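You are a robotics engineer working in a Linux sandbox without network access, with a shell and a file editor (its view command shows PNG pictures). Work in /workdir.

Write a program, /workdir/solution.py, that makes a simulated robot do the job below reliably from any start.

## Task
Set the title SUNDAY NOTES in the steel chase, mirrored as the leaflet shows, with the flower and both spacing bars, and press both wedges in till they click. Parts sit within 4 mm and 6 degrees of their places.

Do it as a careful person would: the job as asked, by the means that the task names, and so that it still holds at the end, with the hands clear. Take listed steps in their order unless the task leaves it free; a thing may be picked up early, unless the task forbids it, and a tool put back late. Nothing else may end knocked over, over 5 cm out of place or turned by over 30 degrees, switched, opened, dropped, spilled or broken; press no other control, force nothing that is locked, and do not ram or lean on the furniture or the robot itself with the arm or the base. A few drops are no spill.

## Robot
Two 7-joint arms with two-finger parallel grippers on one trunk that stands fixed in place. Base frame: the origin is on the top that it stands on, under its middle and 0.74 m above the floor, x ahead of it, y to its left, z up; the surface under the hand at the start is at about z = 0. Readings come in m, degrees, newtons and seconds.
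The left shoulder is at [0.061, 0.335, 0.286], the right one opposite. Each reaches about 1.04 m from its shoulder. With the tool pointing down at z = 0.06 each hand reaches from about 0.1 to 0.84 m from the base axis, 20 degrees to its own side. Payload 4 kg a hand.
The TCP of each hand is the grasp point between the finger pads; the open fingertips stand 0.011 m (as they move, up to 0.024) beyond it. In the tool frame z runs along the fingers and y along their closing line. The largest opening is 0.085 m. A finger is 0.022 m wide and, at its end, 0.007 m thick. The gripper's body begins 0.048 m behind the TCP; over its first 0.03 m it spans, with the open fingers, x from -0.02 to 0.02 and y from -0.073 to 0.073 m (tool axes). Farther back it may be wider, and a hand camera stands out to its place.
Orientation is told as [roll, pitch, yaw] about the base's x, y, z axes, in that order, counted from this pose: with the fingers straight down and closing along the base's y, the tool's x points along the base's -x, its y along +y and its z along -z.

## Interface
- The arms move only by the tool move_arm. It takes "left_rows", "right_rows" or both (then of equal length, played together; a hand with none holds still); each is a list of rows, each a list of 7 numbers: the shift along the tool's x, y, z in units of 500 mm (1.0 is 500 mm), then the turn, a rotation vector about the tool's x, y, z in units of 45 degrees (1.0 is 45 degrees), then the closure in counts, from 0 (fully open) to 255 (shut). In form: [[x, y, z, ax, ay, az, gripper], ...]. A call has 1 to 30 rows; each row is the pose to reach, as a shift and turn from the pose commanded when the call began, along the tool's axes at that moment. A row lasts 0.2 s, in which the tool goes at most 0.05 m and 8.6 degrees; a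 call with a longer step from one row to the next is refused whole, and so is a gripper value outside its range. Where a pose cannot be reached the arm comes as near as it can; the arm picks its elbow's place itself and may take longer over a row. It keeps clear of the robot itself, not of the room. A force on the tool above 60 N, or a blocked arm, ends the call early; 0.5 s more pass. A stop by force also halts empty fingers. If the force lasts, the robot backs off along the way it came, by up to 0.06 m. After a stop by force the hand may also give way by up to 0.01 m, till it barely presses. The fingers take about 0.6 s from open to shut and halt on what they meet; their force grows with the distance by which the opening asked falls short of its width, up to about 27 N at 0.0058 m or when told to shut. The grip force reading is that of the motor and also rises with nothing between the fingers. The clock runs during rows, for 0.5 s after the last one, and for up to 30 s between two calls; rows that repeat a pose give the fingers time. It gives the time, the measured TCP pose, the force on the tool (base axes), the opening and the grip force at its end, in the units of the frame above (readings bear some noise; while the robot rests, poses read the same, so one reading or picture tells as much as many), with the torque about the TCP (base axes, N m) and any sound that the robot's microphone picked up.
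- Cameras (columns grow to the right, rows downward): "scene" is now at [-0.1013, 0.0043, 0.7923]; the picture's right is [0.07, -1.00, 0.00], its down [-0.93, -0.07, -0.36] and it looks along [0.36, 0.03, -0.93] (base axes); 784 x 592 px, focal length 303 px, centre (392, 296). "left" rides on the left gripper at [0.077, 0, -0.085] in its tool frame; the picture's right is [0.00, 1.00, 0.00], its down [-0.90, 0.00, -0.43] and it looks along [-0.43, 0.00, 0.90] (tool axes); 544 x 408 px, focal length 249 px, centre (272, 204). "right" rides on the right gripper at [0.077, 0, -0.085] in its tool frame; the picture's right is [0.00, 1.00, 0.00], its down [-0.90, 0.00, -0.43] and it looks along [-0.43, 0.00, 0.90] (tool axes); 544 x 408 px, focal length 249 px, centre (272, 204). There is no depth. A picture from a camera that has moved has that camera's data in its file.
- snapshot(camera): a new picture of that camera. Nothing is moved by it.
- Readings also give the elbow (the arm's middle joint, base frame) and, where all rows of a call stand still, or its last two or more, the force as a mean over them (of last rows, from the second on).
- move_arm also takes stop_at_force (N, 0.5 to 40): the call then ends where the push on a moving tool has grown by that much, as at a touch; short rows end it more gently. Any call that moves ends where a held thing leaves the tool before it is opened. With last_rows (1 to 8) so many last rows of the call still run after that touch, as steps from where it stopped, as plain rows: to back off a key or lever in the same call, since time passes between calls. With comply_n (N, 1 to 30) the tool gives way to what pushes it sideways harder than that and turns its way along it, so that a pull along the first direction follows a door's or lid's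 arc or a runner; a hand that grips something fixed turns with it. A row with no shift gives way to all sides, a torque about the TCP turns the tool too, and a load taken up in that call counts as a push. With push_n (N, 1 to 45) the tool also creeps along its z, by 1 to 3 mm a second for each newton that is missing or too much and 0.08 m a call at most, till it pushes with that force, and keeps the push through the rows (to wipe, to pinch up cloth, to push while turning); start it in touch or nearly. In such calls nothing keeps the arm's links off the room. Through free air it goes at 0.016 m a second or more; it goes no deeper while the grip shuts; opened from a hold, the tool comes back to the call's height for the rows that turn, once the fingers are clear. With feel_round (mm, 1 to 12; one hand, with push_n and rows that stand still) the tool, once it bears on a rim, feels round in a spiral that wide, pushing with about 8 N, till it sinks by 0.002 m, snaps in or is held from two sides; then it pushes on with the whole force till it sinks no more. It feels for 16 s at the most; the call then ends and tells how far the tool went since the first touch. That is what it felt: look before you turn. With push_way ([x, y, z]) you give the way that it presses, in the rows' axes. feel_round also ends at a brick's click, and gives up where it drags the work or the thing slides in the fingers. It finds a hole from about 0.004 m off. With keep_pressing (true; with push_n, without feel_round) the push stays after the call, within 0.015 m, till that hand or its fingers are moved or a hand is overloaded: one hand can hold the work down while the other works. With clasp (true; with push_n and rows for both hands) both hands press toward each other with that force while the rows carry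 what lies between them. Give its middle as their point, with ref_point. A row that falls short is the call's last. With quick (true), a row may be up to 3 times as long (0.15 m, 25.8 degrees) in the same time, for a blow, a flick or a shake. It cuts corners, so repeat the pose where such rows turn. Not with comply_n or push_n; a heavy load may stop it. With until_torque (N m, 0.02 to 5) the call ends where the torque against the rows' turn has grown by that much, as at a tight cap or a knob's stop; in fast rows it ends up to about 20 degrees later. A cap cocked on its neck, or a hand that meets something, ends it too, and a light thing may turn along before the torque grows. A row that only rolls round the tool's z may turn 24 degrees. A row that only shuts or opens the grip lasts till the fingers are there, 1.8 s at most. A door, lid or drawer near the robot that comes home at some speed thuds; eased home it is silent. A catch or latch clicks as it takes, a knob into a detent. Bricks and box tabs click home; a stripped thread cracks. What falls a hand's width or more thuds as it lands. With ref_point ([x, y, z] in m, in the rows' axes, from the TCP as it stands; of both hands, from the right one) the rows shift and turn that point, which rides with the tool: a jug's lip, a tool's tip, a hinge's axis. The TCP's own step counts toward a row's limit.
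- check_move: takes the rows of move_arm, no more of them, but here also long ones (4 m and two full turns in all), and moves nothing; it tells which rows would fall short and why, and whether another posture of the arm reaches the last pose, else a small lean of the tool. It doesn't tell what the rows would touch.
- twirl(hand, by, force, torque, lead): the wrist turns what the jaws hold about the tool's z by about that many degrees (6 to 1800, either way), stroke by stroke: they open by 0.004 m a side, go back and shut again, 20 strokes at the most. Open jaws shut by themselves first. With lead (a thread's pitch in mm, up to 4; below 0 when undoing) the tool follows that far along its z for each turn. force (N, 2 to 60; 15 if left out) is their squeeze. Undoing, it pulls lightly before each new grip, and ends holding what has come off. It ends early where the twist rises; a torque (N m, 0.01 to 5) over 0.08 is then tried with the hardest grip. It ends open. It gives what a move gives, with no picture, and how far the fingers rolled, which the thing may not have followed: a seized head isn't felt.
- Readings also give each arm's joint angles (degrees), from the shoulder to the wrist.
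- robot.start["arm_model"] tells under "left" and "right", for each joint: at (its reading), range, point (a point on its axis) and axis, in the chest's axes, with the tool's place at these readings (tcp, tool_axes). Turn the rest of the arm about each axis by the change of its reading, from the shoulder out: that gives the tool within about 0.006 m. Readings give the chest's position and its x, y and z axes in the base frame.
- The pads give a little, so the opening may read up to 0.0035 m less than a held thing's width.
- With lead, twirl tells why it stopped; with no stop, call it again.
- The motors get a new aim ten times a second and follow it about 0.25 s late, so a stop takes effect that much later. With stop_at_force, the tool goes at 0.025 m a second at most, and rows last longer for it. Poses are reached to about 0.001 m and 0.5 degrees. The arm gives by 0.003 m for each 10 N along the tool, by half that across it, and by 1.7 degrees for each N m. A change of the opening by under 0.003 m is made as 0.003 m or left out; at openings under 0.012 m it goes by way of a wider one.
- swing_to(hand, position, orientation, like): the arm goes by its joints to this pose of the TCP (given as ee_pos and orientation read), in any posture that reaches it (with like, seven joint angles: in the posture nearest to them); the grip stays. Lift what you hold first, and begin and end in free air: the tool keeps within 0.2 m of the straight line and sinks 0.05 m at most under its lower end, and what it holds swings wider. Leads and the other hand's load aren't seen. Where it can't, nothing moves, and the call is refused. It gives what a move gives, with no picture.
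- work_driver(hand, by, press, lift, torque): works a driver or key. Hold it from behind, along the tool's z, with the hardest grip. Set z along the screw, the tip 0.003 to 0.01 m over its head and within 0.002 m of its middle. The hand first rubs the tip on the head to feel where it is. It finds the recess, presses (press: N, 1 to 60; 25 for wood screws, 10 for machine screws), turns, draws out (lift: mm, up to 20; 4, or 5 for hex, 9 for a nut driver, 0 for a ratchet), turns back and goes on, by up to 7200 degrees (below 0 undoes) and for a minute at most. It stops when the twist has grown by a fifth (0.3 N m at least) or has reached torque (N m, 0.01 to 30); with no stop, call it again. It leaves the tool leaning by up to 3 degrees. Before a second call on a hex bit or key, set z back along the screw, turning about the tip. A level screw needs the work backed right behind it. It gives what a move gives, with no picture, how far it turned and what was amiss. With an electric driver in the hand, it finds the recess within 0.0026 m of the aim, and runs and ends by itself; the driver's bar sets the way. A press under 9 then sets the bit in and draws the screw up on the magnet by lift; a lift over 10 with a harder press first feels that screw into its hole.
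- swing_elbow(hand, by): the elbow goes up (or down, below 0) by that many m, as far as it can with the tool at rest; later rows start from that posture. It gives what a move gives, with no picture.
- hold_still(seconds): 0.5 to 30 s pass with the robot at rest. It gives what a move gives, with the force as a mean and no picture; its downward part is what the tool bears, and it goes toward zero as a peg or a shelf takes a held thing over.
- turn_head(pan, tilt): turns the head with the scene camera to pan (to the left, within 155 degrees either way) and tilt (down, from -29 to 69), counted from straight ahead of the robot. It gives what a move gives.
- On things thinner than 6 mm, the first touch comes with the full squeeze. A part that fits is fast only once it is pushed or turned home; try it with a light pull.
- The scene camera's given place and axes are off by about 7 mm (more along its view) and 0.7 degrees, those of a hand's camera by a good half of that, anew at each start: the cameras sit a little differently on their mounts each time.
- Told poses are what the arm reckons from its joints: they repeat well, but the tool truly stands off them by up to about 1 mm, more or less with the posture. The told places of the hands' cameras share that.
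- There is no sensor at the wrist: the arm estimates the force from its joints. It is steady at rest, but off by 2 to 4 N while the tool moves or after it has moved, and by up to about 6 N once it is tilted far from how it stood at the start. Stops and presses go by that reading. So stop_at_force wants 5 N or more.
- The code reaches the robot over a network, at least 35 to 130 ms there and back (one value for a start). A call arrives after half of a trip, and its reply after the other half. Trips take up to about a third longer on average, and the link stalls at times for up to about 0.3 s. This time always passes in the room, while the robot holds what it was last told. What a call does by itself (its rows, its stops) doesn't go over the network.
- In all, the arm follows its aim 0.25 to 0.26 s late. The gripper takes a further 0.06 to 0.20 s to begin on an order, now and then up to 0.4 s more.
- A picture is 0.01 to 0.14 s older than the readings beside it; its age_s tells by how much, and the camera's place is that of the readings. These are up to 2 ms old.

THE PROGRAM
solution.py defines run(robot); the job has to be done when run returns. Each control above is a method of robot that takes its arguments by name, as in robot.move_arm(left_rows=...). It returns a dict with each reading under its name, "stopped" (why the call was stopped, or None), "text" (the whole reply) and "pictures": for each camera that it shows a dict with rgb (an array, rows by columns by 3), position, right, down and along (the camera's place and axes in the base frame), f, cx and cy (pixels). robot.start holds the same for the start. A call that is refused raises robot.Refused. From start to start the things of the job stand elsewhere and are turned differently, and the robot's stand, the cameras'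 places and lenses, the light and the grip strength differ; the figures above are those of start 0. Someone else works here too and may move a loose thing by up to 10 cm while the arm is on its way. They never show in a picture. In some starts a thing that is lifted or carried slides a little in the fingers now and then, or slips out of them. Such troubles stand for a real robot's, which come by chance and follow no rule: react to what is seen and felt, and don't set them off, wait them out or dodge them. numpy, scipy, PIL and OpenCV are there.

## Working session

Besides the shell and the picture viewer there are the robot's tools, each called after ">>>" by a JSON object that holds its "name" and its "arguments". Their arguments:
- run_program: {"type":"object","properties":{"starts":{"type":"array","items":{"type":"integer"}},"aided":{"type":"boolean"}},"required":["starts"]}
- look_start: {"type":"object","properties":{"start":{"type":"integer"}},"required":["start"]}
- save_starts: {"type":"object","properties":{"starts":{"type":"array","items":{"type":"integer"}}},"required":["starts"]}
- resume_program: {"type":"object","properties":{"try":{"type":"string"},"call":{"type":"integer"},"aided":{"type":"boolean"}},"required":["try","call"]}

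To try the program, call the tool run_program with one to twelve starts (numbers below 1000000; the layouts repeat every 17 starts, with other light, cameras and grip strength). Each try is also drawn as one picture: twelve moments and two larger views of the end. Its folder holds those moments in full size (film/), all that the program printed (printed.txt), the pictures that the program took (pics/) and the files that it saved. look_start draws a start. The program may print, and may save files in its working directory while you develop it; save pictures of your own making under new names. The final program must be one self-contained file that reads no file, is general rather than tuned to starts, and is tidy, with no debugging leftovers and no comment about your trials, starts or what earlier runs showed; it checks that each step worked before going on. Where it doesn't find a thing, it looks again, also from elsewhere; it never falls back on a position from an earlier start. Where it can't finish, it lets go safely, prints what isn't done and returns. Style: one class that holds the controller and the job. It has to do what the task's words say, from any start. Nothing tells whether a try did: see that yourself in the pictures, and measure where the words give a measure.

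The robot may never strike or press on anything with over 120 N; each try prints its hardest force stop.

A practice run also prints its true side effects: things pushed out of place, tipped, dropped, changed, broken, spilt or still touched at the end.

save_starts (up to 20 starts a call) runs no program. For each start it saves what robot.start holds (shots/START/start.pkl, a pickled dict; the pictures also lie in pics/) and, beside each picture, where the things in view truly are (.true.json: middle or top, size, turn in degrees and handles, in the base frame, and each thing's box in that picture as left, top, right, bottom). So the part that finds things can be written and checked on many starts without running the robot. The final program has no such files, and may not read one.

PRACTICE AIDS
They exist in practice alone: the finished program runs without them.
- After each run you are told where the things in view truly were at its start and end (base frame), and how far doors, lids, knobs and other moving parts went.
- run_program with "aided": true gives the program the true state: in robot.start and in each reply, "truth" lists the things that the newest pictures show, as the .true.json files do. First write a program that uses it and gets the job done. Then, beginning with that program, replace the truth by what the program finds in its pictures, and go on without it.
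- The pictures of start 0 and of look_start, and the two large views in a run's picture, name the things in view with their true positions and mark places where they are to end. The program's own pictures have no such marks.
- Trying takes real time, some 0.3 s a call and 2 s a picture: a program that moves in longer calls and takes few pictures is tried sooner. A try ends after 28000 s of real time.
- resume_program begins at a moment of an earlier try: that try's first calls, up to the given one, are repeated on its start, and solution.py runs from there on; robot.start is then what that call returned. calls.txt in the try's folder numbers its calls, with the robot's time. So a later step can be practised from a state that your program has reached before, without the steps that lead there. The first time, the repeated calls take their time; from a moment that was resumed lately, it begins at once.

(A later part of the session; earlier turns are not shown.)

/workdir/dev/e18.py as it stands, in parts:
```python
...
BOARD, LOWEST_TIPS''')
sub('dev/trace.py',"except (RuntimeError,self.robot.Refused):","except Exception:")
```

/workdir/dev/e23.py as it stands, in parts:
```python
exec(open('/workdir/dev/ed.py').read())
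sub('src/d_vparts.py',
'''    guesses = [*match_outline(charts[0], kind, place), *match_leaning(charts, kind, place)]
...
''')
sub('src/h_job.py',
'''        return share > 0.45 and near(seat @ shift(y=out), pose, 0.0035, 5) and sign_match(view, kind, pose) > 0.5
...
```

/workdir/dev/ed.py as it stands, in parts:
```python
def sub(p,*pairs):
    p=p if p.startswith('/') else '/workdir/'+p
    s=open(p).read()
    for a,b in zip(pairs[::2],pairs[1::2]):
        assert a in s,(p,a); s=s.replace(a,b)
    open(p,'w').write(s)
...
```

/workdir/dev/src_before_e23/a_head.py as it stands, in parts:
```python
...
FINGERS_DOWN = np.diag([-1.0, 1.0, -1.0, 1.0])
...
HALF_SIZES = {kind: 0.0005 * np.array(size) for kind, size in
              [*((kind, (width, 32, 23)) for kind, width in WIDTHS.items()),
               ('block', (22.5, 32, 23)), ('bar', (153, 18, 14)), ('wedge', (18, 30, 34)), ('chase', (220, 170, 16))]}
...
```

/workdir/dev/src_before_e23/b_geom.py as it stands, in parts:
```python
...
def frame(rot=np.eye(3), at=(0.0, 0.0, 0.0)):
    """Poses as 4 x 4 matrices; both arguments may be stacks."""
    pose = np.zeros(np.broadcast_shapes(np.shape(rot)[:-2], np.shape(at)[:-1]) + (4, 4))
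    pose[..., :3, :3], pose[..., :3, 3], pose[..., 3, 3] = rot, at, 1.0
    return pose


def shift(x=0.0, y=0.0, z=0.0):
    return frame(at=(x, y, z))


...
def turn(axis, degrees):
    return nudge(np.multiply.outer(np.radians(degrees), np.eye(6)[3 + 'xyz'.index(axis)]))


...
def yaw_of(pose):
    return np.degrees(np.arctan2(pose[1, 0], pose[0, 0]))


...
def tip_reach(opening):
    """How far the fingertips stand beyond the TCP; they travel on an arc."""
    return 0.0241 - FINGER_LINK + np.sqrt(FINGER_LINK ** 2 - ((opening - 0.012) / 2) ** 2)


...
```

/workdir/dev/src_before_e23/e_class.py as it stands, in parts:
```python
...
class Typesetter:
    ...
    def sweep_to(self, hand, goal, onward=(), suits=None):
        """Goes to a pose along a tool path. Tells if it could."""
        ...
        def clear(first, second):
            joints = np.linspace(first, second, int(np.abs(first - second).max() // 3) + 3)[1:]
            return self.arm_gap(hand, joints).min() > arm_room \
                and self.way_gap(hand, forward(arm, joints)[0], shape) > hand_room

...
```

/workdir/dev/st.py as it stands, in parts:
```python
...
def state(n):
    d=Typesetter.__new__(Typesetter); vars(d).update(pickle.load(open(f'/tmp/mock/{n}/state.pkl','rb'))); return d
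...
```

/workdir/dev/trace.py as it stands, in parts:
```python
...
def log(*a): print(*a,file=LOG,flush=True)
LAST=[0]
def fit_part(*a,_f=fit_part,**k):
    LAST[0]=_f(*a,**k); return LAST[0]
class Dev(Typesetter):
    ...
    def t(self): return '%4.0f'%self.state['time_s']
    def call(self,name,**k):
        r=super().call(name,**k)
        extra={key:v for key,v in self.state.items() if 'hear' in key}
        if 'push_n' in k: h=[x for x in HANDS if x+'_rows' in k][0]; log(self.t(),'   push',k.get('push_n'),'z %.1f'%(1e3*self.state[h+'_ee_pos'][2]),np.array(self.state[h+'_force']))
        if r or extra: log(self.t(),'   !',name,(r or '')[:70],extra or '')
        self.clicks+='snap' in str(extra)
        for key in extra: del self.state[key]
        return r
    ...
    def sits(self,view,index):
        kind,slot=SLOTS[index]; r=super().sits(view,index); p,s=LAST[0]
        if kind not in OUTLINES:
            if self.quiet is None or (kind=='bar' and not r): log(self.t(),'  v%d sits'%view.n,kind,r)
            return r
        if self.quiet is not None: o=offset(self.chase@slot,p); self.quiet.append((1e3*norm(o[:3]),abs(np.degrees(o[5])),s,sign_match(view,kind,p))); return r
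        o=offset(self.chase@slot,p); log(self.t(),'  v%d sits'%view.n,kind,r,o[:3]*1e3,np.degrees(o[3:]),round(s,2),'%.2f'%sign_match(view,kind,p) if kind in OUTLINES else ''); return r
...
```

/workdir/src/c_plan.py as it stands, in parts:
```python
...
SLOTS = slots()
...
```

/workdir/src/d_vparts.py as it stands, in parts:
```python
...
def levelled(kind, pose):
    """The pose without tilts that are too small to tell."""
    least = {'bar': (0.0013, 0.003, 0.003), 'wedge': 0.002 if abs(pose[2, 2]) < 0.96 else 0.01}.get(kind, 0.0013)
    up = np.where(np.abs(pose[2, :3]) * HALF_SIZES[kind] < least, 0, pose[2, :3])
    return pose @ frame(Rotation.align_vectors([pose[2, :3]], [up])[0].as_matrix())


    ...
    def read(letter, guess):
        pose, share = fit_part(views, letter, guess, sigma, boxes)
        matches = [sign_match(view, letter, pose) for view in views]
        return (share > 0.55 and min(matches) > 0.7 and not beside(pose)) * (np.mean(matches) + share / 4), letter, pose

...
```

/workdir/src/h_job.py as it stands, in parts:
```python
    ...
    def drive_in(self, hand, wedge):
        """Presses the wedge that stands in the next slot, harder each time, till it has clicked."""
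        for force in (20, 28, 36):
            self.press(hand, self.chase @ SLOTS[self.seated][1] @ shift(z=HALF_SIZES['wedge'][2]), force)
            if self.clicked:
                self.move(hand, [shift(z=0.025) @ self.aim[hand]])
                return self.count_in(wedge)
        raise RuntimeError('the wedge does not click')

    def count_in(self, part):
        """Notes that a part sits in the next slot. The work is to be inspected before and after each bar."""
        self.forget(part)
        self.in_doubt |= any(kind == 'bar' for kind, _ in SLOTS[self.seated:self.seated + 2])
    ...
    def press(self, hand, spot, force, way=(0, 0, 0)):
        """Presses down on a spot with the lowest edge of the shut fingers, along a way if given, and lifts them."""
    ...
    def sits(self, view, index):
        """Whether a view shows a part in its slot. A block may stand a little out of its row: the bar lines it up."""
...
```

>>> {"name": "resume_program", "arguments": {"try": "053_start191", "call": 475, "aided": true}}

```text
start 191: the program ran to its end; ended at 756 s after 53 calls; force stops 0; side effects: type wedge is still touched; picture: runs/057_start191/film.png
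truly, at the start (base frame, m): letter s block middle [0.04, 0.109, 0.012], turned 32.0 degrees; letter u block middle [0.552, -0.065, 0.012], turned -77.0 degrees; letter n block middle [0.204, 0.02, 0.017], turned -73.0 degrees; letter d block middle [0.912, 0.028, 0.014], turned -61.0 degrees; letter a block middle [0.728, -0.07, 0.012], turned -80.0 degrees; letter y block middle [0.186, -0.068, 0.012], turned 46.0 degrees; spacing bar middle [0.658, 0.248, 0.007], turned 170.0 degrees; letter n block middle [0.813, 0.024, 0.017], turned -166.0 degrees; letter o block middle [0.361, -0.12, 0.012], turned 91.0 degrees; letter t block middle [0.545, -0.147, 0.012], turned 17.0 degrees; letter e block middle [0.745, 0.094, 0.017], turned -132.0 degrees; letter s block middle [0.87, -0.111, 0.012], turned -97.0 degrees; flower block middle [0.106, 0.025, 0.015], turned 114.0 degrees; spacing bar middle [0.359, -0.066, 0.007], turned 5.0 degrees; locking wedge middle [0.198, -0.131, 0.009], turned -134.0 degrees; locking wedge middle [0.616, 0.166, 0.009], turned -36.0 degrees
truly, at the end (base frame, m): letter s block middle [0.432, 0.01, 0.016], turned 0.0 degrees; letter u block middle [0.453, 0.01, 0.016], turned 180.0 degrees; letter n block middle [0.477, 0.01, 0.016], turned 180.0 degrees; letter d block middle [0.5, 0.01, 0.016], turned 180.0 degrees; letter a block middle [0.523, 0.01, 0.016], turned 180.0 degrees; letter y block middle [0.546, 0.01, 0.016], turned 180.0 degrees; spacing bar middle [0.5, 0.086, 0.011], turned 180.0 degrees; letter n block middle [0.436, 0.06, 0.016], turned 180.0 degrees; letter o block middle [0.46, 0.06, 0.016], turned 180.0 degrees; letter t block middle [0.482, 0.06, 0.016], turned 180.0 degrees; letter e block middle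 [0.504, 0.06, 0.016], turned 180.0 degrees; letter s block middle [0.523, 0.06, 0.016], turned 0.0 degrees; flower block middle [0.545, 0.06, 0.016], turned 0.0 degrees; spacing bar middle [0.5, 0.035, 0.011], turned 0.0 degrees; locking wedge middle [0.198, -0.131, 0.009], turned -134.0 degrees; locking wedge middle [0.568, 0.011, 0.021], turned 1.0 degrees
down 0 0.003 {} [0.5712 0.0095 0.0627] [0.3, 0.3, 180.0] F [0.1, 1.9, 4.2] None [0.568, 0.01, 0.022] 0 [0.005, 0.039]
push [0.5714 0.0092 0.0625] [0.4, 0.3, -180.0] F [-1.7, 2.9, 13.0] None [0.568, 0.01, 0.022] 1 [0.005, 0.039]
down 0 0.003 {'comply_n': 1} [0.572  0.009  0.0628] [-0.2, -0.3, 180.0] F [-0.5, 0.5, 4.8] None [0.568, 0.01, 0.022] 0 [0.005, 0.039]
push [0.5722 0.0089 0.0627] [0.1, -0.2, 179.5] F [0.3, 1.7, 10.9] None [0.568, 0.01, 0.022] 0 [0.005, 0.039]
down 11.5 0.002 {} [0.5672 0.0102 0.0645] [-0.1, -11.5, -179.8] F [-0.5, 1.2, 3.9] None [0.568, 0.011, 0.022] 1 [0.005, 0.039]
push [0.5695 0.0097 0.0636] [0.1, -11.0, -179.8] F [-0.1, 1.4, 11.8] None [0.569, 0.01, 0.022] 7 [0.004, 0.04]
down 11.5 0.002 {'comply_n': 1} [0.5667 0.0089 0.0642] [-0.1, -11.5, -179.8] F [-0.5, 1.0, 4.6] None [0.568, 0.01, 0.022] 1 [0.005, 0.04]
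push [0.5688 0.0089 0.0635] [0.2, -11.0, -179.9] F [-0.3, 1.5, 11.7] None [0.569, 0.01, 0.022] 6 [0.004, 0.04]
down 11.5 0 {} [0.5648 0.0093 0.0644] [0.0, -11.3, 179.7] F [-0.6, 1.7, 5.4] None [0.568, 0.011, 0.022] 1 [0.005, 0.039]
push [0.5666 0.009  0.0639] [0.1, -11.0, 179.6] F [0.0, 2.2, 12.0] None [0.568, 0.01, 0.022] 5 [0.004, 0.04]
down 11.5 0 {'comply_n': 1} [0.5646 0.0094 0.0645] [0.0, -11.4, -179.8] F [0.1, 1.5, 4.6] None [0.568, 0.01, 0.022] 1 [0.005, 0.04]
push [0.5657 0.0092 0.0641] [0.1, -11.0, -179.9] F [-0.4, 2.0, 12.6] None [0.568, 0.01, 0.022] 4 [0.004, 0.04]
down 11.5 -0.003 {} [0.5617 0.0085 0.0645] [0.0, -11.4, -179.8] F [-0.2, 0.8, 6.5] None [0.568, 0.01, 0.022] 1 [0.005, 0.04]
push [0.5626 0.0083 0.0641] [0.1, -11.2, -179.8] F [-0.4, 1.1, 11.5] None [0.568, 0.01, 0.022] 3 [0.004, 0.04]
down 0 0 {} [0.569  0.0092 0.0627] [0.2, 0.1, 179.8] F [-0.2, 1.9, 4.6] None [0.568, 0.01, 0.022] 0 [0.005, 0.039]
push [0.5694 0.0088 0.0626] [0.3, 0.2, 179.8] F [-1.4, 2.6, 12.0] None [0.568, 0.01, 0.022] 1 [0.005, 0.039]
down 0 0 {} [0.569  0.0091 0.0627] [0.2, 0.1, 179.8] F [0.1, 1.3, 4.1] None [0.568, 0.01, 0.022] 0 [0.005, 0.039]
push [0.5692 0.009  0.0617] [0.3, 0.1, 179.7] F [-3.5, 4.2, 19.4] snap [0.568, 0.011, 0.021] 0 [0.004, 0.038]
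```

```bash
cd /workdir && cat > dev/e24.py <<'E'
exec(open('/workdir/dev/ed.py').read())
sub('src/h_job.py',
'''        """Presses the wedge that stands in the next slot, harder each time, till it has clicked."""
        for force in (20, 28, 36):
            self.press(hand, self.chase @ SLOTS[self.seated][1] @ shift(z=HALF_SIZES['wedge'][2]), force)
''','''        """Presses the wedge that stands in the next slot, harder each time, till it has clicked.

        The fingers stand upright if the arm can reach like that, since an edge of theirs tends to tip the wedge.
        """
        top = self.chase @ SLOTS[self.seated][1] @ shift(z=HALF_SIZES['wedge'][2])
        heading = turn('z', yaw_of(self.aim[hand] @ FINGERS_DOWN))
        tool = frame(at=top[:3, 3]) @ heading @ FINGERS_DOWN @ shift(z=-tip_reach(0.012))
        self.sweep_to(hand, shift(z=0.015) @ tool, [shift(z=-0.005) @ tool])
        for force in (20, 28, 36):
            self.press(hand, top, force)
''')
sub('src/d_vparts.py',
'''{'bar': (0.0013, 0.003, 0.003), 'wedge'''','''{'bar': 0.003, 'wedge'''' ) if 0 else None
E
sed -i '/^sub(.src\/d_vparts.py.,$/,$d' dev/e24.py && python dev/e24.py && sed -i "s/{'bar': (0.0013, 0.003, 0.003), 'wedge'/{'bar': 0.003, 'wedge'/" src/d_vparts.py && grep -n "least = " src/d_vparts.py && python - <<'E'
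exec(open('/workdir/dev/ed.py').read())
sub('dev/trace.py',"""        kind,slot=SLOTS[index]; r=super().sits(view,index); p,s=LAST[0]
""","""        kind,slot=SLOTS[index]; FITS.clear(); r=super().sits(view,index); p,s=FITS[0] if FITS else LAST[0]
""","LAST=[0]\n","LAST=[0]; FITS=[]\n","LAST[0]=_f(*a,**k); return","LAST[0]=_f(*a,**k); FITS.append(LAST[0]); return",
"log(self.t(),'   push',k.get('push_n'),'z %.1f'%(1e3*self.state[h+'_ee_pos'][2]),np.array(self.state[h+'_force']))","log(self.t(),'   push',k.get('push_n'),'z %.1f'%(1e3*self.state[h+'_ee_pos'][2]),np.array(self.state[h+'_force']),'lean %.0f'%np.degrees(np.arccos(min(1,-self.tool(h)[2,2]))))")
E
sed -n '/^def raised/,/^def /p;/^def yaw_of/,/^def /p' src/b_geom.py; python dev/build.py dev/trace.py dev/calls.py
```

```text
66:    least = {'bar': 0.003, 'wedge': 0.002 if abs(pose[2, 2]) < 0.96 else 0.01}.get(kind, 0.0013)
def yaw_of(pose):
    return np.degrees(np.arctan2(pose[1, 0], pose[0, 0]))


def mapped(pose, points):
def raised(tools, shape, height=CARRY_HEIGHT):
    """Tool poses, lifted if need be till hand and load are above a height."""
    lowest = (mapped(tools, shape.centres)[..., 2] - shape.radii).min(-1)
    return frame(at=np.multiply.outer(np.maximum(0, height - lowest), (0, 0, 1))) @ tools


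def gripper_boxes(tool, opening):
2202 lines
```

>>> {"name": "run_program", "arguments": {"starts": [191,197,198,199,260,261,262,263,264,265,266,269], "aided": true}}

```text
start 191: the program ran to its end; ended at 801 s after 528 calls; force stops 0; side effects: none; picture: runs/058_start191/film.png
truly, at the start (base frame, m): letter s block middle [0.04, 0.109, 0.012], turned 32.0 degrees; letter u block middle [0.552, -0.065, 0.012], turned -77.0 degrees; letter n block middle [0.204, 0.02, 0.017], turned -73.0 degrees; letter d block middle [0.912, 0.028, 0.014], turned -61.0 degrees; letter a block middle [0.728, -0.07, 0.012], turned -80.0 degrees; letter y block middle [0.186, -0.068, 0.012], turned 46.0 degrees; spacing bar middle [0.658, 0.248, 0.007], turned 170.0 degrees; letter n block middle [0.813, 0.024, 0.017], turned -166.0 degrees; letter o block middle [0.361, -0.12, 0.012], turned 91.0 degrees; letter t block middle [0.545, -0.147, 0.012], turned 17.0 degrees; letter e block middle [0.745, 0.094, 0.017], turned -132.0 degrees; letter s block middle [0.87, -0.111, 0.012], turned -97.0 degrees; flower block middle [0.106, 0.025, 0.015], turned 114.0 degrees; spacing bar middle [0.359, -0.066, 0.007], turned 5.0 degrees; locking wedge middle [0.198, -0.131, 0.009], turned -134.0 degrees; locking wedge middle [0.616, 0.166, 0.009], turned -36.0 degrees
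truly, at the end (base frame, m): letter s block middle [0.432, 0.01, 0.016], turned 0.0 degrees; letter u block middle [0.453, 0.01, 0.016], turned 180.0 degrees; letter n block middle [0.477, 0.01, 0.016], turned 180.0 degrees; letter d block middle [0.5, 0.01, 0.016], turned 180.0 degrees; letter a block middle [0.522, 0.01, 0.016], turned 180.0 degrees; letter y block middle [0.546, 0.01, 0.016], turned 180.0 degrees; spacing bar middle [0.5, 0.086, 0.011], turned 180.0 degrees; letter n block middle [0.435, 0.06, 0.016], turned 180.0 degrees; letter o block middle [0.459, 0.06, 0.016], turned 180.0 degrees; letter t block middle [0.482, 0.06, 0.016], turned 180.0 degrees; letter e block middle [0.503, 0.06, 0.016], turned 180.0 degrees; letter s block middle [0.522, 0.06, 0.016], turned 0.0 degrees; flower block middle [0.545, 0.06, 0.016], turned 0.0 degrees; spacing bar middle [0.5, 0.035, 0.011], turned 0.0 degrees; locking wedge middle [0.568, 0.061, 0.021], turned 180.0 degrees; locking wedge middle [0.568, 0.011, 0.021], turned 0.0 degrees
Trouble: stopped in row 1 (right hand): the held thing left the tool; the commanded pose is now the measured one
The title is set, and both wedges have clicked.
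truth of 16 worst mm/yaw/tilt [2.3 0.  0. ] clicks 2
seated 16 time  801 pictures 100 cpu 133

start 197: the program ran to its end; ended at 780 s after 503 calls; force stops 0; side effects: none; picture: runs/058_start197/film.png
truly, at the start (base frame, m): letter s block middle [0.149, -0.142, 0.012], turned -26.0 degrees; letter u block middle [0.118, 0.257, 0.012], turned 32.0 degrees; letter n block middle [0.174, 0.077, 0.012], turned -7.0 degrees; letter d block middle [0.476, 0.138, 0.012], turned 57.0 degrees; letter a block middle [0.39, 0.379, 0.016], turned 138.0 degrees; letter y block middle [0.432, -0.136, 0.012], turned -82.0 degrees; spacing bar middle [0.416, 0.245, 0.007], turned -87.0 degrees; letter n block middle [0.423, 0.102, 0.012], turned 173.0 degrees; letter o block middle [0.294, -0.335, 0.017], turned -89.0 degrees; letter t block middle [0.5, -0.138, 0.012], turned -66.0 degrees; letter e block middle [0.32, 0.357, 0.017], turned 127.0 degrees; letter s block middle [0.354, -0.118, 0.012], turned 36.0 degrees; flower block middle [0.173, -0.015, 0.012], turned 84.0 degrees; spacing bar middle [0.522, -0.267, 0.007], turned 140.0 degrees; locking wedge middle [0.519, 0.277, 0.009], turned -144.0 degrees; locking wedge middle [0.443, 0.019, 0.009], turned -18.0 degrees
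truly, at the end (base frame, m): letter s block middle [0.29, 0.023, 0.016], turned 90.0 degrees; letter u block middle [0.34, -0.047, 0.016], turned -90.0 degrees; letter n block middle [0.34, -0.022, 0.016], turned -90.0 degrees; letter d block middle [0.34, 0.001, 0.016], turned -90.0 degrees; letter a block middle [0.34, 0.024, 0.016], turned -90.0 degrees; letter y block middle [0.34, 0.047, 0.016], turned -90.0 degrees; spacing bar middle [0.315, 0.0, 0.011], turned 90.0 degrees; letter n block middle [0.29, -0.064, 0.016], turned -90.0 degrees; letter o block middle [0.29, -0.04, 0.016], turned 90.0 degrees; letter t block middle [0.29, -0.017, 0.016], turned -90.0 degrees; letter e block middle [0.29, 0.004, 0.016], turned -90.0 degrees; letter s block middle [0.34, -0.067, 0.016], turned 90.0 degrees; flower block middle [0.289, 0.045, 0.016], turned -90.0 degrees; spacing bar middle [0.264, 0.0, 0.011], turned 90.0 degrees; locking wedge middle [0.289, 0.068, 0.021], turned -89.0 degrees; locking wedge middle [0.339, 0.068, 0.021], turned -90.0 degrees
The title is set, and both wedges have clicked.
truth of 16 worst mm/yaw/tilt [2.1 1.  0. ] clicks 2
seated 16 time  780 pictures 92 cpu 118

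start 198: the program ran to its end; ended at 866 s after 552 calls; force stops 0; side effects: none; picture: runs/058_start198/film.png
truly, at the start (base frame, m): letter s block middle [0.479, -0.058, 0.012], turned 136.0 degrees; letter u block middle [0.083, 0.205, 0.012], turned -23.0 degrees; letter n block middle [0.026, -0.162, 0.012], turned -42.0 degrees; letter d block middle [0.306, 0.424, 0.017], turned 113.0 degrees; letter a block middle [0.213, 0.38, 0.017], turned 5.0 degrees; letter y block middle [0.189, -0.034, 0.017], turned 87.0 degrees; spacing bar middle [0.26, 0.291, 0.007], turned 178.0 degrees; letter n block middle [0.403, 0.503, 0.012], turned -47.0 degrees; letter o block middle [0.139, 0.025, 0.012], turned 28.0 degrees; letter t block middle [0.24, 0.11, 0.016], turned 167.0 degrees; letter s block middle [0.119, 0.141, 0.012], turned 104.0 degrees; flower block middle [0.403, -0.026, 0.012], turned 2.0 degrees; spacing bar middle [0.33, -0.304, 0.007], turned -9.0 degrees; locking wedge middle [0.385, -0.166, 0.009], turned 31.0 degrees; locking wedge middle [0.076, 0.089, 0.009], turned 9.0 degrees; type board middle [0.255, -0.125, 0.003], turned -90.0 degrees
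truly, at the end (base frame, m): letter s block middle [0.239, 0.174, 0.016], turned -90.0 degrees; letter u block middle [0.29, 0.103, 0.016], turned -90.0 degrees; letter n block middle [0.29, 0.127, 0.016], turned -90.0 degrees; letter d block middle [0.29, 0.151, 0.016], turned -90.0 degrees; letter a block middle [0.29, 0.173, 0.016], turned -90.0 degrees; letter y block middle [0.29, 0.197, 0.016], turned -90.0 degrees; spacing bar middle [0.265, 0.15, 0.011], turned -90.0 degrees; letter n block middle [0.24, 0.085, 0.016], turned -90.0 degrees; letter o block middle [0.24, 0.109, 0.016], turned -90.0 degrees; letter t block middle [0.24, 0.132, 0.016], turned -90.0 degrees; letter e block middle [0.239, 0.153, 0.016], turned -90.0 degrees; letter s block middle [0.29, 0.082, 0.016], turned 90.0 degrees; flower block middle [0.239, 0.196, 0.016], turned 90.0 degrees; spacing bar middle [0.214, 0.15, 0.011], turned 90.0 degrees; locking wedge middle [0.239, 0.218, 0.021], turned 90.0 degrees; locking wedge middle [0.289, 0.218, 0.021], turned -90.0 degrees
The title is set, and both wedges have clicked.
truth of 16 worst mm/yaw/tilt [1.3 0.1 0. ] clicks 2
seated 16 time  866 pictures 103 cpu 137

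start 199: the program ran to its end; ended at 794 s after 543 calls; force stops 0; side effects: none; picture: runs/058_start199/film.png
truly, at the start (base frame, m): letter s block middle [0.582, -0.215, 0.012], turned 176.0 degrees; letter u block middle [0.405, 0.13, 0.012], turned 110.0 degrees; letter n block middle [0.182, -0.341, 0.012], turned -177.0 degrees; letter d block middle [0.188, 0.056, 0.012], turned 139.0 degrees; letter a block middle [0.453, 0.297, 0.012], turned 167.0 degrees; letter y block middle [0.133, -0.221, 0.012], turned 165.0 degrees; spacing bar middle [0.317, 0.495, 0.007], turned -59.0 degrees; letter n block middle [0.273, 0.255, 0.017], turned 66.0 degrees; letter o block middle [0.302, -0.402, 0.012], turned -174.0 degrees; letter t block middle [0.194, -0.039, 0.012], turned -37.0 degrees; letter e block middle [0.316, 0.105, 0.016], turned 131.0 degrees; letter s block middle [0.46, 0.196, 0.012], turned -153.0 degrees; flower block middle [0.381, -0.178, 0.017], turned 136.0 degrees; spacing bar middle [0.423, -0.024, 0.007], turned 123.0 degrees; locking wedge middle [0.485, 0.086, 0.009], turned -171.0 degrees; locking wedge middle [0.349, 0.195, 0.009], turned -176.0 degrees
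truly, at the end (base frame, m): letter s block middle [0.29, 0.073, 0.016], turned -90.0 degrees; letter u block middle [0.34, 0.003, 0.016], turned -90.0 degrees; letter n block middle [0.29, -0.014, 0.016], turned -90.0 degrees; letter d block middle [0.34, 0.05, 0.016], turned -90.0 degrees; letter a block middle [0.34, 0.073, 0.016], turned -90.0 degrees; letter y block middle [0.34, 0.096, 0.016], turned -90.0 degrees; spacing bar middle [0.264, 0.05, 0.011], turned -90.0 degrees; letter n block middle [0.34, 0.027, 0.016], turned -90.0 degrees; letter o block middle [0.29, 0.01, 0.016], turned -90.0 degrees; letter t block middle [0.29, 0.032, 0.016], turned -90.0 degrees; letter e block middle [0.29, 0.054, 0.016], turned -90.0 degrees; letter s block middle [0.34, -0.018, 0.016], turned -90.0 degrees; flower block middle [0.29, 0.095, 0.016], turned -90.0 degrees; spacing bar middle [0.315, 0.05, 0.011], turned 90.0 degrees; locking wedge middle [0.289, 0.118, 0.021], turned -90.0 degrees; locking wedge middle [0.339, 0.118, 0.021], turned -90.0 degrees
The title is set, and both wedges have clicked.
truth of 16 worst mm/yaw/tilt [1.9 0.2 0. ] clicks 2
seated 16 time  794 pictures 104 cpu 144

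start 260: the program ran to its end; ended at 995 s after 694 calls; force stops 0; side effects: none; picture: runs/058_start260/film.png
truly, at the start (base frame, m): letter s block middle [0.304, -0.089, 0.012], turned -135.0 degrees; letter u block middle [0.911, -0.065, 0.012], turned 60.0 degrees; letter n block middle [0.578, 0.047, 0.016], turned 98.0 degrees; letter d block middle [0.709, 0.169, 0.012], turned -137.0 degrees; letter a block middle [0.646, 0.162, 0.012], turned 92.0 degrees; letter y block middle [0.503, -0.093, 0.012], turned 108.0 degrees; spacing bar middle [0.907, -0.127, 0.007], turned -174.0 degrees; letter n block middle [0.727, 0.292, 0.012], turned -43.0 degrees; letter o block middle [0.451, -0.08, 0.012], turned -161.0 degrees; letter t block middle [0.436, 0.236, 0.012], turned 148.0 degrees; letter e block middle [0.893, 0.021, 0.017], turned 109.0 degrees; letter s block middle [1.016, 0.064, 0.012], turned 89.0 degrees; flower block middle [0.248, 0.12, 0.017], turned 37.0 degrees; spacing bar middle [0.163, -0.073, 0.007], turned 58.0 degrees; locking wedge middle [0.366, -0.143, 0.009], turned 128.0 degrees; locking wedge middle [0.65, -0.083, 0.009], turned 99.0 degrees
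truly, at the end (base frame, m): letter s block middle [0.533, 0.01, 0.016], turned 0.0 degrees; letter u block middle [0.554, 0.01, 0.016], turned -180.0 degrees; letter n block middle [0.578, 0.01, 0.016], turned -180.0 degrees; letter d block middle [0.601, 0.01, 0.016], turned -180.0 degrees; letter a block middle [0.623, 0.01, 0.016], turned -180.0 degrees; letter y block middle [0.647, 0.01, 0.016], turned -180.0 degrees; spacing bar middle [0.6, 0.086, 0.011], turned -180.0 degrees; letter n block middle [0.535, 0.06, 0.016], turned 180.0 degrees; letter o block middle [0.559, 0.06, 0.016], turned 180.0 degrees; letter t block middle [0.582, 0.06, 0.016], turned 180.0 degrees; letter e block middle [0.603, 0.06, 0.016], turned 180.0 degrees; letter s block middle [0.622, 0.06, 0.016], turned -180.0 degrees; flower block middle [0.645, 0.06, 0.016], turned 0.0 degrees; spacing bar middle [0.6, 0.035, 0.011], turned 0.0 degrees; locking wedge middle [0.668, 0.061, 0.021], turned -180.0 degrees; locking wedge middle [0.668, 0.011, 0.021], turned 0.0 degrees
Trouble: stopped in row 5 (right hand): the held thing left the tool; the commanded pose is now the measured one
Trouble: stopped in row 6 (left hand): the held thing left the tool; the commanded pose is now the measured one
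Trouble: stopped in row 12 (right hand): the held thing left the tool; the commanded pose is now the measured one
The title is set, and both wedges have clicked.
truth of 16 worst mm/yaw/tilt [0.9 0.  0. ] clicks 2
seated 16 time  995 pictures 133 cpu 173

start 261: the program ran to its end; ended at 1043 s after 715 calls; force stops 0; side effects: none; picture: runs/058_start261/film.png
truly, at the start (base frame, m): letter s block middle [0.137, 0.055, 0.012], turned -140.0 degrees; letter u block middle [0.194, 0.253, 0.012], turned 152.0 degrees; letter n block middle [0.169, -0.21, 0.012], turned -96.0 degrees; letter y block middle [0.579, -0.15, 0.012], turned 9.0 degrees; spacing bar middle [0.521, 0.447, 0.007], turned -129.0 degrees; letter n block middle [0.262, 0.358, 0.017], turned 108.0 degrees; letter o block middle [0.318, -0.135, 0.017], turned -45.0 degrees; letter t block middle [0.136, 0.123, 0.012], turned 155.0 degrees; letter e block middle [0.299, 0.159, 0.016], turned 113.0 degrees; letter s block middle [0.186, 0.317, 0.012], turned 63.0 degrees; flower block middle [0.152, -0.125, 0.012], turned -64.0 degrees; spacing bar middle [0.433, -0.255, 0.007], turned -114.0 degrees; locking wedge middle [0.429, 0.101, 0.009], turned -176.0 degrees; locking wedge middle [0.405, 0.212, 0.009], turned 96.0 degrees; type board middle [0.305, 0.425, 0.003], turned -90.0 degrees; leaflet middle [0.609, 0.115, 0.133], turned -103.0 degrees
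truly, at the end (base frame, m): letter s block middle [0.29, 0.174, 0.016], turned -90.0 degrees; letter u block middle [0.34, 0.103, 0.016], turned -90.0 degrees; letter n block middle [0.29, 0.085, 0.016], turned -90.0 degrees; letter d block middle [0.34, 0.15, 0.016], turned -90.0 degrees; letter a block middle [0.34, 0.173, 0.016], turned -90.0 degrees; letter y block middle [0.34, 0.196, 0.016], turned -90.0 degrees; spacing bar middle [0.315, 0.15, 0.011], turned -90.0 degrees; letter n block middle [0.34, 0.127, 0.016], turned -90.0 degrees; letter o block middle [0.29, 0.109, 0.016], turned -90.0 degrees; letter t block middle [0.29, 0.133, 0.016], turned -90.0 degrees; letter e block middle [0.29, 0.154, 0.016], turned -90.0 degrees; letter s block middle [0.34, 0.082, 0.016], turned 90.0 degrees; flower block middle [0.29, 0.196, 0.016], turned 90.0 degrees; spacing bar middle [0.265, 0.15, 0.011], turned -90.0 degrees; locking wedge middle [0.289, 0.218, 0.021], turned 90.0 degrees; locking wedge middle [0.339, 0.218, 0.021], turned 90.0 degrees
Trouble: stopped in row 5 (left hand): the held thing left the tool; the commanded pose is now the measured one
Trouble: stopped in row 6 (right hand): the held thing left the tool; the commanded pose is now the measured one
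The title is set, and both wedges have clicked.
truth of 16 worst mm/yaw/tilt [1.6 0.1 0. ] clicks 2
seated 16 time 1043 pictures 132 cpu 177

start 262: the program ran to its end; ended at 901 s after 576 calls; force stops 0; side effects: none; picture: runs/058_start262/film.png
truly, at the start (base frame, m): letter s block middle [0.215, -0.091, 0.012], turned 85.0 degrees; letter u block middle [0.484, -0.053, 0.012], turned -82.0 degrees; letter n block middle [0.038, 0.13, 0.012], turned 36.0 degrees; letter d block middle [0.712, 0.233, 0.012], turned 7.0 degrees; letter a block middle [0.944, 0.031, 0.012], turned 152.0 degrees; letter y block middle [0.221, -0.143, 0.012], turned -95.0 degrees; spacing bar middle [0.843, -0.178, 0.007], turned -61.0 degrees; letter n block middle [0.668, -0.085, 0.015], turned -148.0 degrees; letter o block middle [0.101, -0.071, 0.012], turned -64.0 degrees; letter t block middle [0.537, 0.022, 0.016], turned 37.0 degrees; letter e block middle [0.719, 0.083, 0.017], turned 111.0 degrees; letter s block middle [0.776, 0.046, 0.017], turned 112.0 degrees; flower block middle [0.252, 0.207, 0.012], turned -111.0 degrees; spacing bar middle [0.374, -0.067, 0.007], turned 72.0 degrees; locking wedge middle [0.567, -0.097, 0.009], turned -56.0 degrees; locking wedge middle [0.471, 0.21, 0.009], turned 122.0 degrees
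truly, at the end (base frame, m): letter s block middle [0.433, 0.01, 0.016], turned 0.0 degrees; letter u block middle [0.453, 0.01, 0.016], turned 180.0 degrees; letter n block middle [0.436, 0.061, 0.016], turned 180.0 degrees; letter d block middle [0.501, 0.01, 0.016], turned -180.0 degrees; letter a block middle [0.523, 0.01, 0.016], turned -180.0 degrees; letter y block middle [0.546, 0.01, 0.016], turned -180.0 degrees; spacing bar middle [0.5, 0.086, 0.011], turned 180.0 degrees; letter n block middle [0.477, 0.01, 0.016], turned -180.0 degrees; letter o block middle [0.46, 0.061, 0.016], turned 0.0 degrees; letter t block middle [0.482, 0.061, 0.016], turned 180.0 degrees; letter e block middle [0.504, 0.061, 0.016], turned 180.0 degrees; letter s block middle [0.523, 0.061, 0.016], turned 0.0 degrees; flower block middle [0.545, 0.061, 0.016], turned 180.0 degrees; spacing bar middle [0.5, 0.035, 0.011], turned 0.0 degrees; locking wedge middle [0.568, 0.011, 0.021], turned 0.0 degrees; locking wedge middle [0.568, 0.061, 0.021], turned 0.0 degrees
The title is set, and both wedges have clicked.
truth of 16 worst mm/yaw/tilt [1.9 0.  0. ] clicks 2
seated 16 time  901 pictures 109 cpu 143

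start 263: the program ran to its end; ended at 882 s after 570 calls; force stops 0; side effects: none; picture: runs/058_start263/film.png
truly, at the start (base frame, m): letter s block middle [0.164, -0.047, 0.012], turned 82.0 degrees; letter u block middle [0.429, 0.102, 0.012], turned 83.0 degrees; letter n block middle [0.25, 0.004, 0.016], turned -22.0 degrees; letter d block middle [0.223, 0.487, 0.015], turned -77.0 degrees; letter a block middle [0.325, 0.176, 0.012], turned -96.0 degrees; letter y block middle [0.464, -0.067, 0.012], turned -25.0 degrees; spacing bar middle [0.525, 0.368, 0.007], turned 125.0 degrees; letter n block middle [0.312, 0.279, 0.015], turned -136.0 degrees; letter o block middle [0.403, -0.105, 0.012], turned 42.0 degrees; letter t block middle [0.387, -0.049, 0.012], turned -28.0 degrees; letter e block middle [0.423, 0.173, 0.012], turned -133.0 degrees; letter s block middle [0.161, 0.326, 0.015], turned 168.0 degrees; flower block middle [0.101, -0.115, 0.012], turned -137.0 degrees; spacing bar middle [0.449, -0.256, 0.007], turned 114.0 degrees; locking wedge middle [0.371, 0.038, 0.009], turned 18.0 degrees; locking wedge middle [0.103, 0.065, 0.009], turned 41.0 degrees
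truly, at the end (base frame, m): letter s block middle [0.29, -0.018, 0.016], turned -90.0 degrees; letter u block middle [0.29, 0.004, 0.016], turned -90.0 degrees; letter n block middle [0.29, 0.028, 0.016], turned -90.0 degrees; letter d block middle [0.29, 0.051, 0.016], turned -90.0 degrees; letter a block middle [0.29, 0.074, 0.016], turned -90.0 degrees; letter y block middle [0.29, 0.097, 0.016], turned -90.0 degrees; spacing bar middle [0.214, 0.05, 0.011], turned 90.0 degrees; letter n block middle [0.239, -0.014, 0.016], turned -90.0 degrees; letter o block middle [0.239, 0.01, 0.016], turned 90.0 degrees; letter t block middle [0.239, 0.032, 0.016], turned -90.0 degrees; letter e block middle [0.239, 0.054, 0.016], turned -90.0 degrees; letter s block middle [0.24, 0.073, 0.016], turned 90.0 degrees; flower block middle [0.239, 0.096, 0.016], turned -90.0 degrees; spacing bar middle [0.265, 0.05, 0.011], turned -90.0 degrees; locking wedge middle [0.289, 0.118, 0.021], turned 90.0 degrees; locking wedge middle [0.239, 0.118, 0.021], turned 90.0 degrees
Trouble: the arm fell short
Trouble: the arm fell short
Trouble: the arm fell short
The title is set, and both wedges have clicked.
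truth of 16 worst mm/yaw/tilt [1.6 0.4 0. ] clicks 2
seated 16 time  882 pictures 108 cpu 157

start 264: the program ran to its end; ended at 823 s after 540 calls; force stops 0; side effects: none; picture: runs/058_start264/film.png
truly, at the start (base frame, m): letter s block middle [0.238, -0.361, 0.017], turned 5.0 degrees; letter u block middle [0.305, -0.041, 0.016], turned 49.0 degrees; letter n block middle [0.229, -0.189, 0.012], turned -111.0 degrees; letter d block middle [0.196, 0.051, 0.012], turned -126.0 degrees; letter a block middle [0.297, 0.156, 0.017], turned 99.0 degrees; letter y block middle [0.445, -0.19, 0.012], turned 90.0 degrees; spacing bar middle [0.239, 0.366, 0.007], turned -167.0 degrees; letter n block middle [0.476, 0.257, 0.012], turned -86.0 degrees; letter o block middle [0.496, -0.052, 0.012], turned 13.0 degrees; letter t block middle [0.408, -0.09, 0.012], turned -4.0 degrees; letter e block middle [0.44, -0.031, 0.012], turned -126.0 degrees; letter s block middle [0.176, -0.106, 0.012], turned -13.0 degrees; flower block middle [0.497, -0.231, 0.012], turned -59.0 degrees; spacing bar middle [0.539, -0.33, 0.007], turned 135.0 degrees; locking wedge middle [0.114, 0.0, 0.009], turned 26.0 degrees; locking wedge middle [0.452, 0.078, 0.009], turned 179.0 degrees
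truly, at the end (base frame, m): letter s block middle [0.29, -0.026, 0.016], turned 90.0 degrees; letter u block middle [0.34, -0.096, 0.016], turned -90.0 degrees; letter n block middle [0.34, -0.072, 0.016], turned -90.0 degrees; letter d block middle [0.34, -0.049, 0.016], turned -90.0 degrees; letter a block middle [0.34, -0.026, 0.016], turned -90.0 degrees; letter y block middle [0.34, -0.003, 0.016], turned -90.0 degrees; spacing bar middle [0.264, -0.05, 0.011], turned 90.0 degrees; letter n block middle [0.29, -0.113, 0.016], turned -90.0 degrees; letter o block middle [0.29, -0.09, 0.016], turned 90.0 degrees; letter t block middle [0.29, -0.067, 0.016], turned -90.0 degrees; letter e block middle [0.29, -0.046, 0.016], turned -90.0 degrees; letter s block middle [0.34, -0.118, 0.016], turned 90.0 degrees; flower block middle [0.289, -0.004, 0.016], turned -90.0 degrees; spacing bar middle [0.315, -0.05, 0.011], turned 90.0 degrees; locking wedge middle [0.289, 0.018, 0.021], turned -90.0 degrees; locking wedge middle [0.339, 0.018, 0.021], turned 90.0 degrees
The title is set, and both wedges have clicked.
truth of 16 worst mm/yaw/tilt [1.5 0.2 0. ] clicks 2
seated 16 time  822 pictures 107 cpu 155

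start 265: the program ran to its end; ended at 730 s after 489 calls; force stops 0; side effects: none; picture: runs/058_start265/film.png
truly, at the start (base frame, m): letter s block middle [0.149, -0.142, 0.012], turned -26.0 degrees; letter u block middle [0.118, 0.257, 0.012], turned 32.0 degrees; letter n block middle [0.174, 0.077, 0.012], turned -7.0 degrees; letter d block middle [0.476, 0.138, 0.012], turned 57.0 degrees; letter a block middle [0.39, 0.379, 0.016], turned 138.0 degrees; letter y block middle [0.432, -0.136, 0.012], turned -82.0 degrees; spacing bar middle [0.416, 0.245, 0.007], turned -87.0 degrees; letter n block middle [0.423, 0.102, 0.012], turned 173.0 degrees; letter o block middle [0.294, -0.335, 0.017], turned -89.0 degrees; letter t block middle [0.5, -0.138, 0.012], turned -66.0 degrees; letter e block middle [0.32, 0.357, 0.017], turned 127.0 degrees; letter s block middle [0.354, -0.118, 0.012], turned 36.0 degrees; flower block middle [0.173, -0.015, 0.012], turned 84.0 degrees; spacing bar middle [0.522, -0.267, 0.007], turned 140.0 degrees; locking wedge middle [0.519, 0.277, 0.009], turned -144.0 degrees; locking wedge middle [0.443, 0.019, 0.009], turned -18.0 degrees
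truly, at the end (base frame, m): letter s block middle [0.29, 0.023, 0.016], turned 90.0 degrees; letter u block middle [0.34, -0.047, 0.016], turned -90.0 degrees; letter n block middle [0.34, -0.023, 0.016], turned -90.0 degrees; letter d block middle [0.34, 0.0, 0.016], turned -90.0 degrees; letter a block middle [0.34, 0.023, 0.016], turned -90.0 degrees; letter y block middle [0.34, 0.047, 0.016], turned -90.0 degrees; spacing bar middle [0.315, 0.0, 0.011], turned 90.0 degrees; letter n block middle [0.29, -0.065, 0.016], turned -90.0 degrees; letter o block middle [0.29, -0.041, 0.016], turned 90.0 degrees; letter t block middle [0.29, -0.018, 0.016], turned -90.0 degrees; letter e block middle [0.29, 0.003, 0.016], turned -90.0 degrees; letter s block middle [0.34, -0.068, 0.016], turned 90.0 degrees; flower block middle [0.29, 0.045, 0.016], turned 90.0 degrees; spacing bar middle [0.264, 0.0, 0.011], turned -90.0 degrees; locking wedge middle [0.289, 0.068, 0.021], turned -90.0 degrees; locking wedge middle [0.339, 0.068, 0.021], turned -90.0 degrees
The title is set, and both wedges have clicked.
truth of 16 worst mm/yaw/tilt [1.2 0.3 0. ] clicks 2
seated 16 time  730 pictures 91 cpu 116

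start 266: the program ran to its end; ended at 890 s after 602 calls; force stops 0; side effects: none; picture: runs/058_start266/film.png
truly, at the start (base frame, m): letter s block middle [0.479, -0.058, 0.012], turned 136.0 degrees; letter u block middle [0.083, 0.205, 0.012], turned -23.0 degrees; letter n block middle [0.026, -0.162, 0.012], turned -42.0 degrees; letter d block middle [0.306, 0.424, 0.017], turned 113.0 degrees; letter a block middle [0.213, 0.38, 0.017], turned 5.0 degrees; letter y block middle [0.189, -0.034, 0.017], turned 87.0 degrees; spacing bar middle [0.26, 0.291, 0.007], turned 178.0 degrees; letter n block middle [0.403, 0.503, 0.012], turned -47.0 degrees; letter o block middle [0.139, 0.025, 0.012], turned 28.0 degrees; letter t block middle [0.24, 0.11, 0.016], turned 167.0 degrees; letter s block middle [0.119, 0.141, 0.012], turned 104.0 degrees; flower block middle [0.403, -0.026, 0.012], turned 2.0 degrees; spacing bar middle [0.33, -0.304, 0.007], turned -9.0 degrees; locking wedge middle [0.385, -0.166, 0.009], turned 31.0 degrees; locking wedge middle [0.076, 0.089, 0.009], turned 9.0 degrees; type board middle [0.255, 0.425, 0.003], turned -90.0 degrees
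truly, at the end (base frame, m): letter s block middle [0.29, 0.083, 0.016], turned 90.0 degrees; letter u block middle [0.29, 0.104, 0.016], turned -90.0 degrees; letter n block middle [0.24, 0.085, 0.016], turned -90.0 degrees; letter d block middle [0.29, 0.151, 0.016], turned -90.0 degrees; letter a block middle [0.29, 0.173, 0.016], turned -90.0 degrees; letter y block middle [0.29, 0.197, 0.016], turned -90.0 degrees; spacing bar middle [0.265, 0.15, 0.011], turned 90.0 degrees; letter n block middle [0.29, 0.127, 0.016], turned -90.0 degrees; letter o block middle [0.24, 0.109, 0.016], turned 90.0 degrees; letter t block middle [0.24, 0.132, 0.016], turned -90.0 degrees; letter e block middle [0.24, 0.154, 0.016], turned -90.0 degrees; letter s block middle [0.24, 0.173, 0.016], turned 90.0 degrees; flower block middle [0.239, 0.195, 0.016], turned 90.0 degrees; spacing bar middle [0.214, 0.15, 0.011], turned 90.0 degrees; locking wedge middle [0.239, 0.218, 0.021], turned 90.0 degrees; locking wedge middle [0.289, 0.218, 0.021], turned 90.0 degrees
Trouble: the arm fell short
The title is set, and both wedges have clicked.
truth of 16 worst mm/yaw/tilt [1.9 0.  0. ] clicks 2
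seated 16 time  890 pictures 114 cpu 150

start 269: the program ran to its end; ended at 879 s after 608 calls; force stops 0; side effects: none; picture: runs/058_start269/film.png
truly, at the start (base frame, m): letter s block middle [0.548, -0.07, 0.012], turned -100.0 degrees; letter u block middle [0.687, 0.239, 0.012], turned 116.0 degrees; letter n block middle [0.466, 0.001, 0.012], turned 1.0 degrees; letter d block middle [0.652, -0.064, 0.012], turned -75.0 degrees; letter a block middle [0.617, -0.137, 0.012], turned 26.0 degrees; letter y block middle [0.637, 0.048, 0.016], turned -19.0 degrees; spacing bar middle [0.841, 0.291, 0.007], turned 132.0 degrees; letter n block middle [0.964, -0.136, 0.012], turned -29.0 degrees; letter o block middle [0.533, -0.15, 0.012], turned 26.0 degrees; letter t block middle [0.618, 0.171, 0.012], turned -82.0 degrees; letter e block middle [0.579, 0.042, 0.016], turned 29.0 degrees; letter s block middle [0.819, -0.201, 0.012], turned 68.0 degrees; flower block middle [0.224, 0.219, 0.012], turned 14.0 degrees; spacing bar middle [0.34, -0.103, 0.007], turned 35.0 degrees; locking wedge middle [0.455, -0.081, 0.009], turned -91.0 degrees; locking wedge middle [0.713, -0.026, 0.009], turned 151.0 degrees
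truly, at the end (base frame, m): letter s block middle [0.532, 0.01, 0.016], turned 180.0 degrees; letter u block middle [0.553, 0.01, 0.016], turned 180.0 degrees; letter n block middle [0.577, 0.01, 0.016], turned 180.0 degrees; letter d block middle [0.6, 0.01, 0.016], turned 180.0 degrees; letter a block middle [0.623, 0.01, 0.016], turned -180.0 degrees; letter y block middle [0.646, 0.01, 0.016], turned -180.0 degrees; spacing bar middle [0.6, 0.086, 0.011], turned 180.0 degrees; letter n block middle [0.535, 0.06, 0.016], turned 180.0 degrees; letter o block middle [0.559, 0.06, 0.016], turned 180.0 degrees; letter t block middle [0.582, 0.06, 0.016], turned -180.0 degrees; letter e block middle [0.603, 0.06, 0.016], turned 180.0 degrees; letter s block middle [0.623, 0.06, 0.016], turned 0.0 degrees; flower block middle [0.645, 0.06, 0.016], turned 0.0 degrees; spacing bar middle [0.6, 0.035, 0.011], turned -180.0 degrees; locking wedge middle [0.668, 0.011, 0.021], turned 0.0 degrees; locking wedge middle [0.668, 0.061, 0.021], turned 180.0 degrees
Trouble: stopped in row 1 (left hand): the held thing left the tool; the commanded pose is now the measured one
Trouble: stopped in row 9 (right hand): the held thing left the tool; the commanded pose is now the measured one
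The title is set, and both wedges have clicked.
truth of 16 worst mm/yaw/tilt [2.3 0.1 0. ] clicks 2
seated 16 time  879 pictures 118 cpu 160
```

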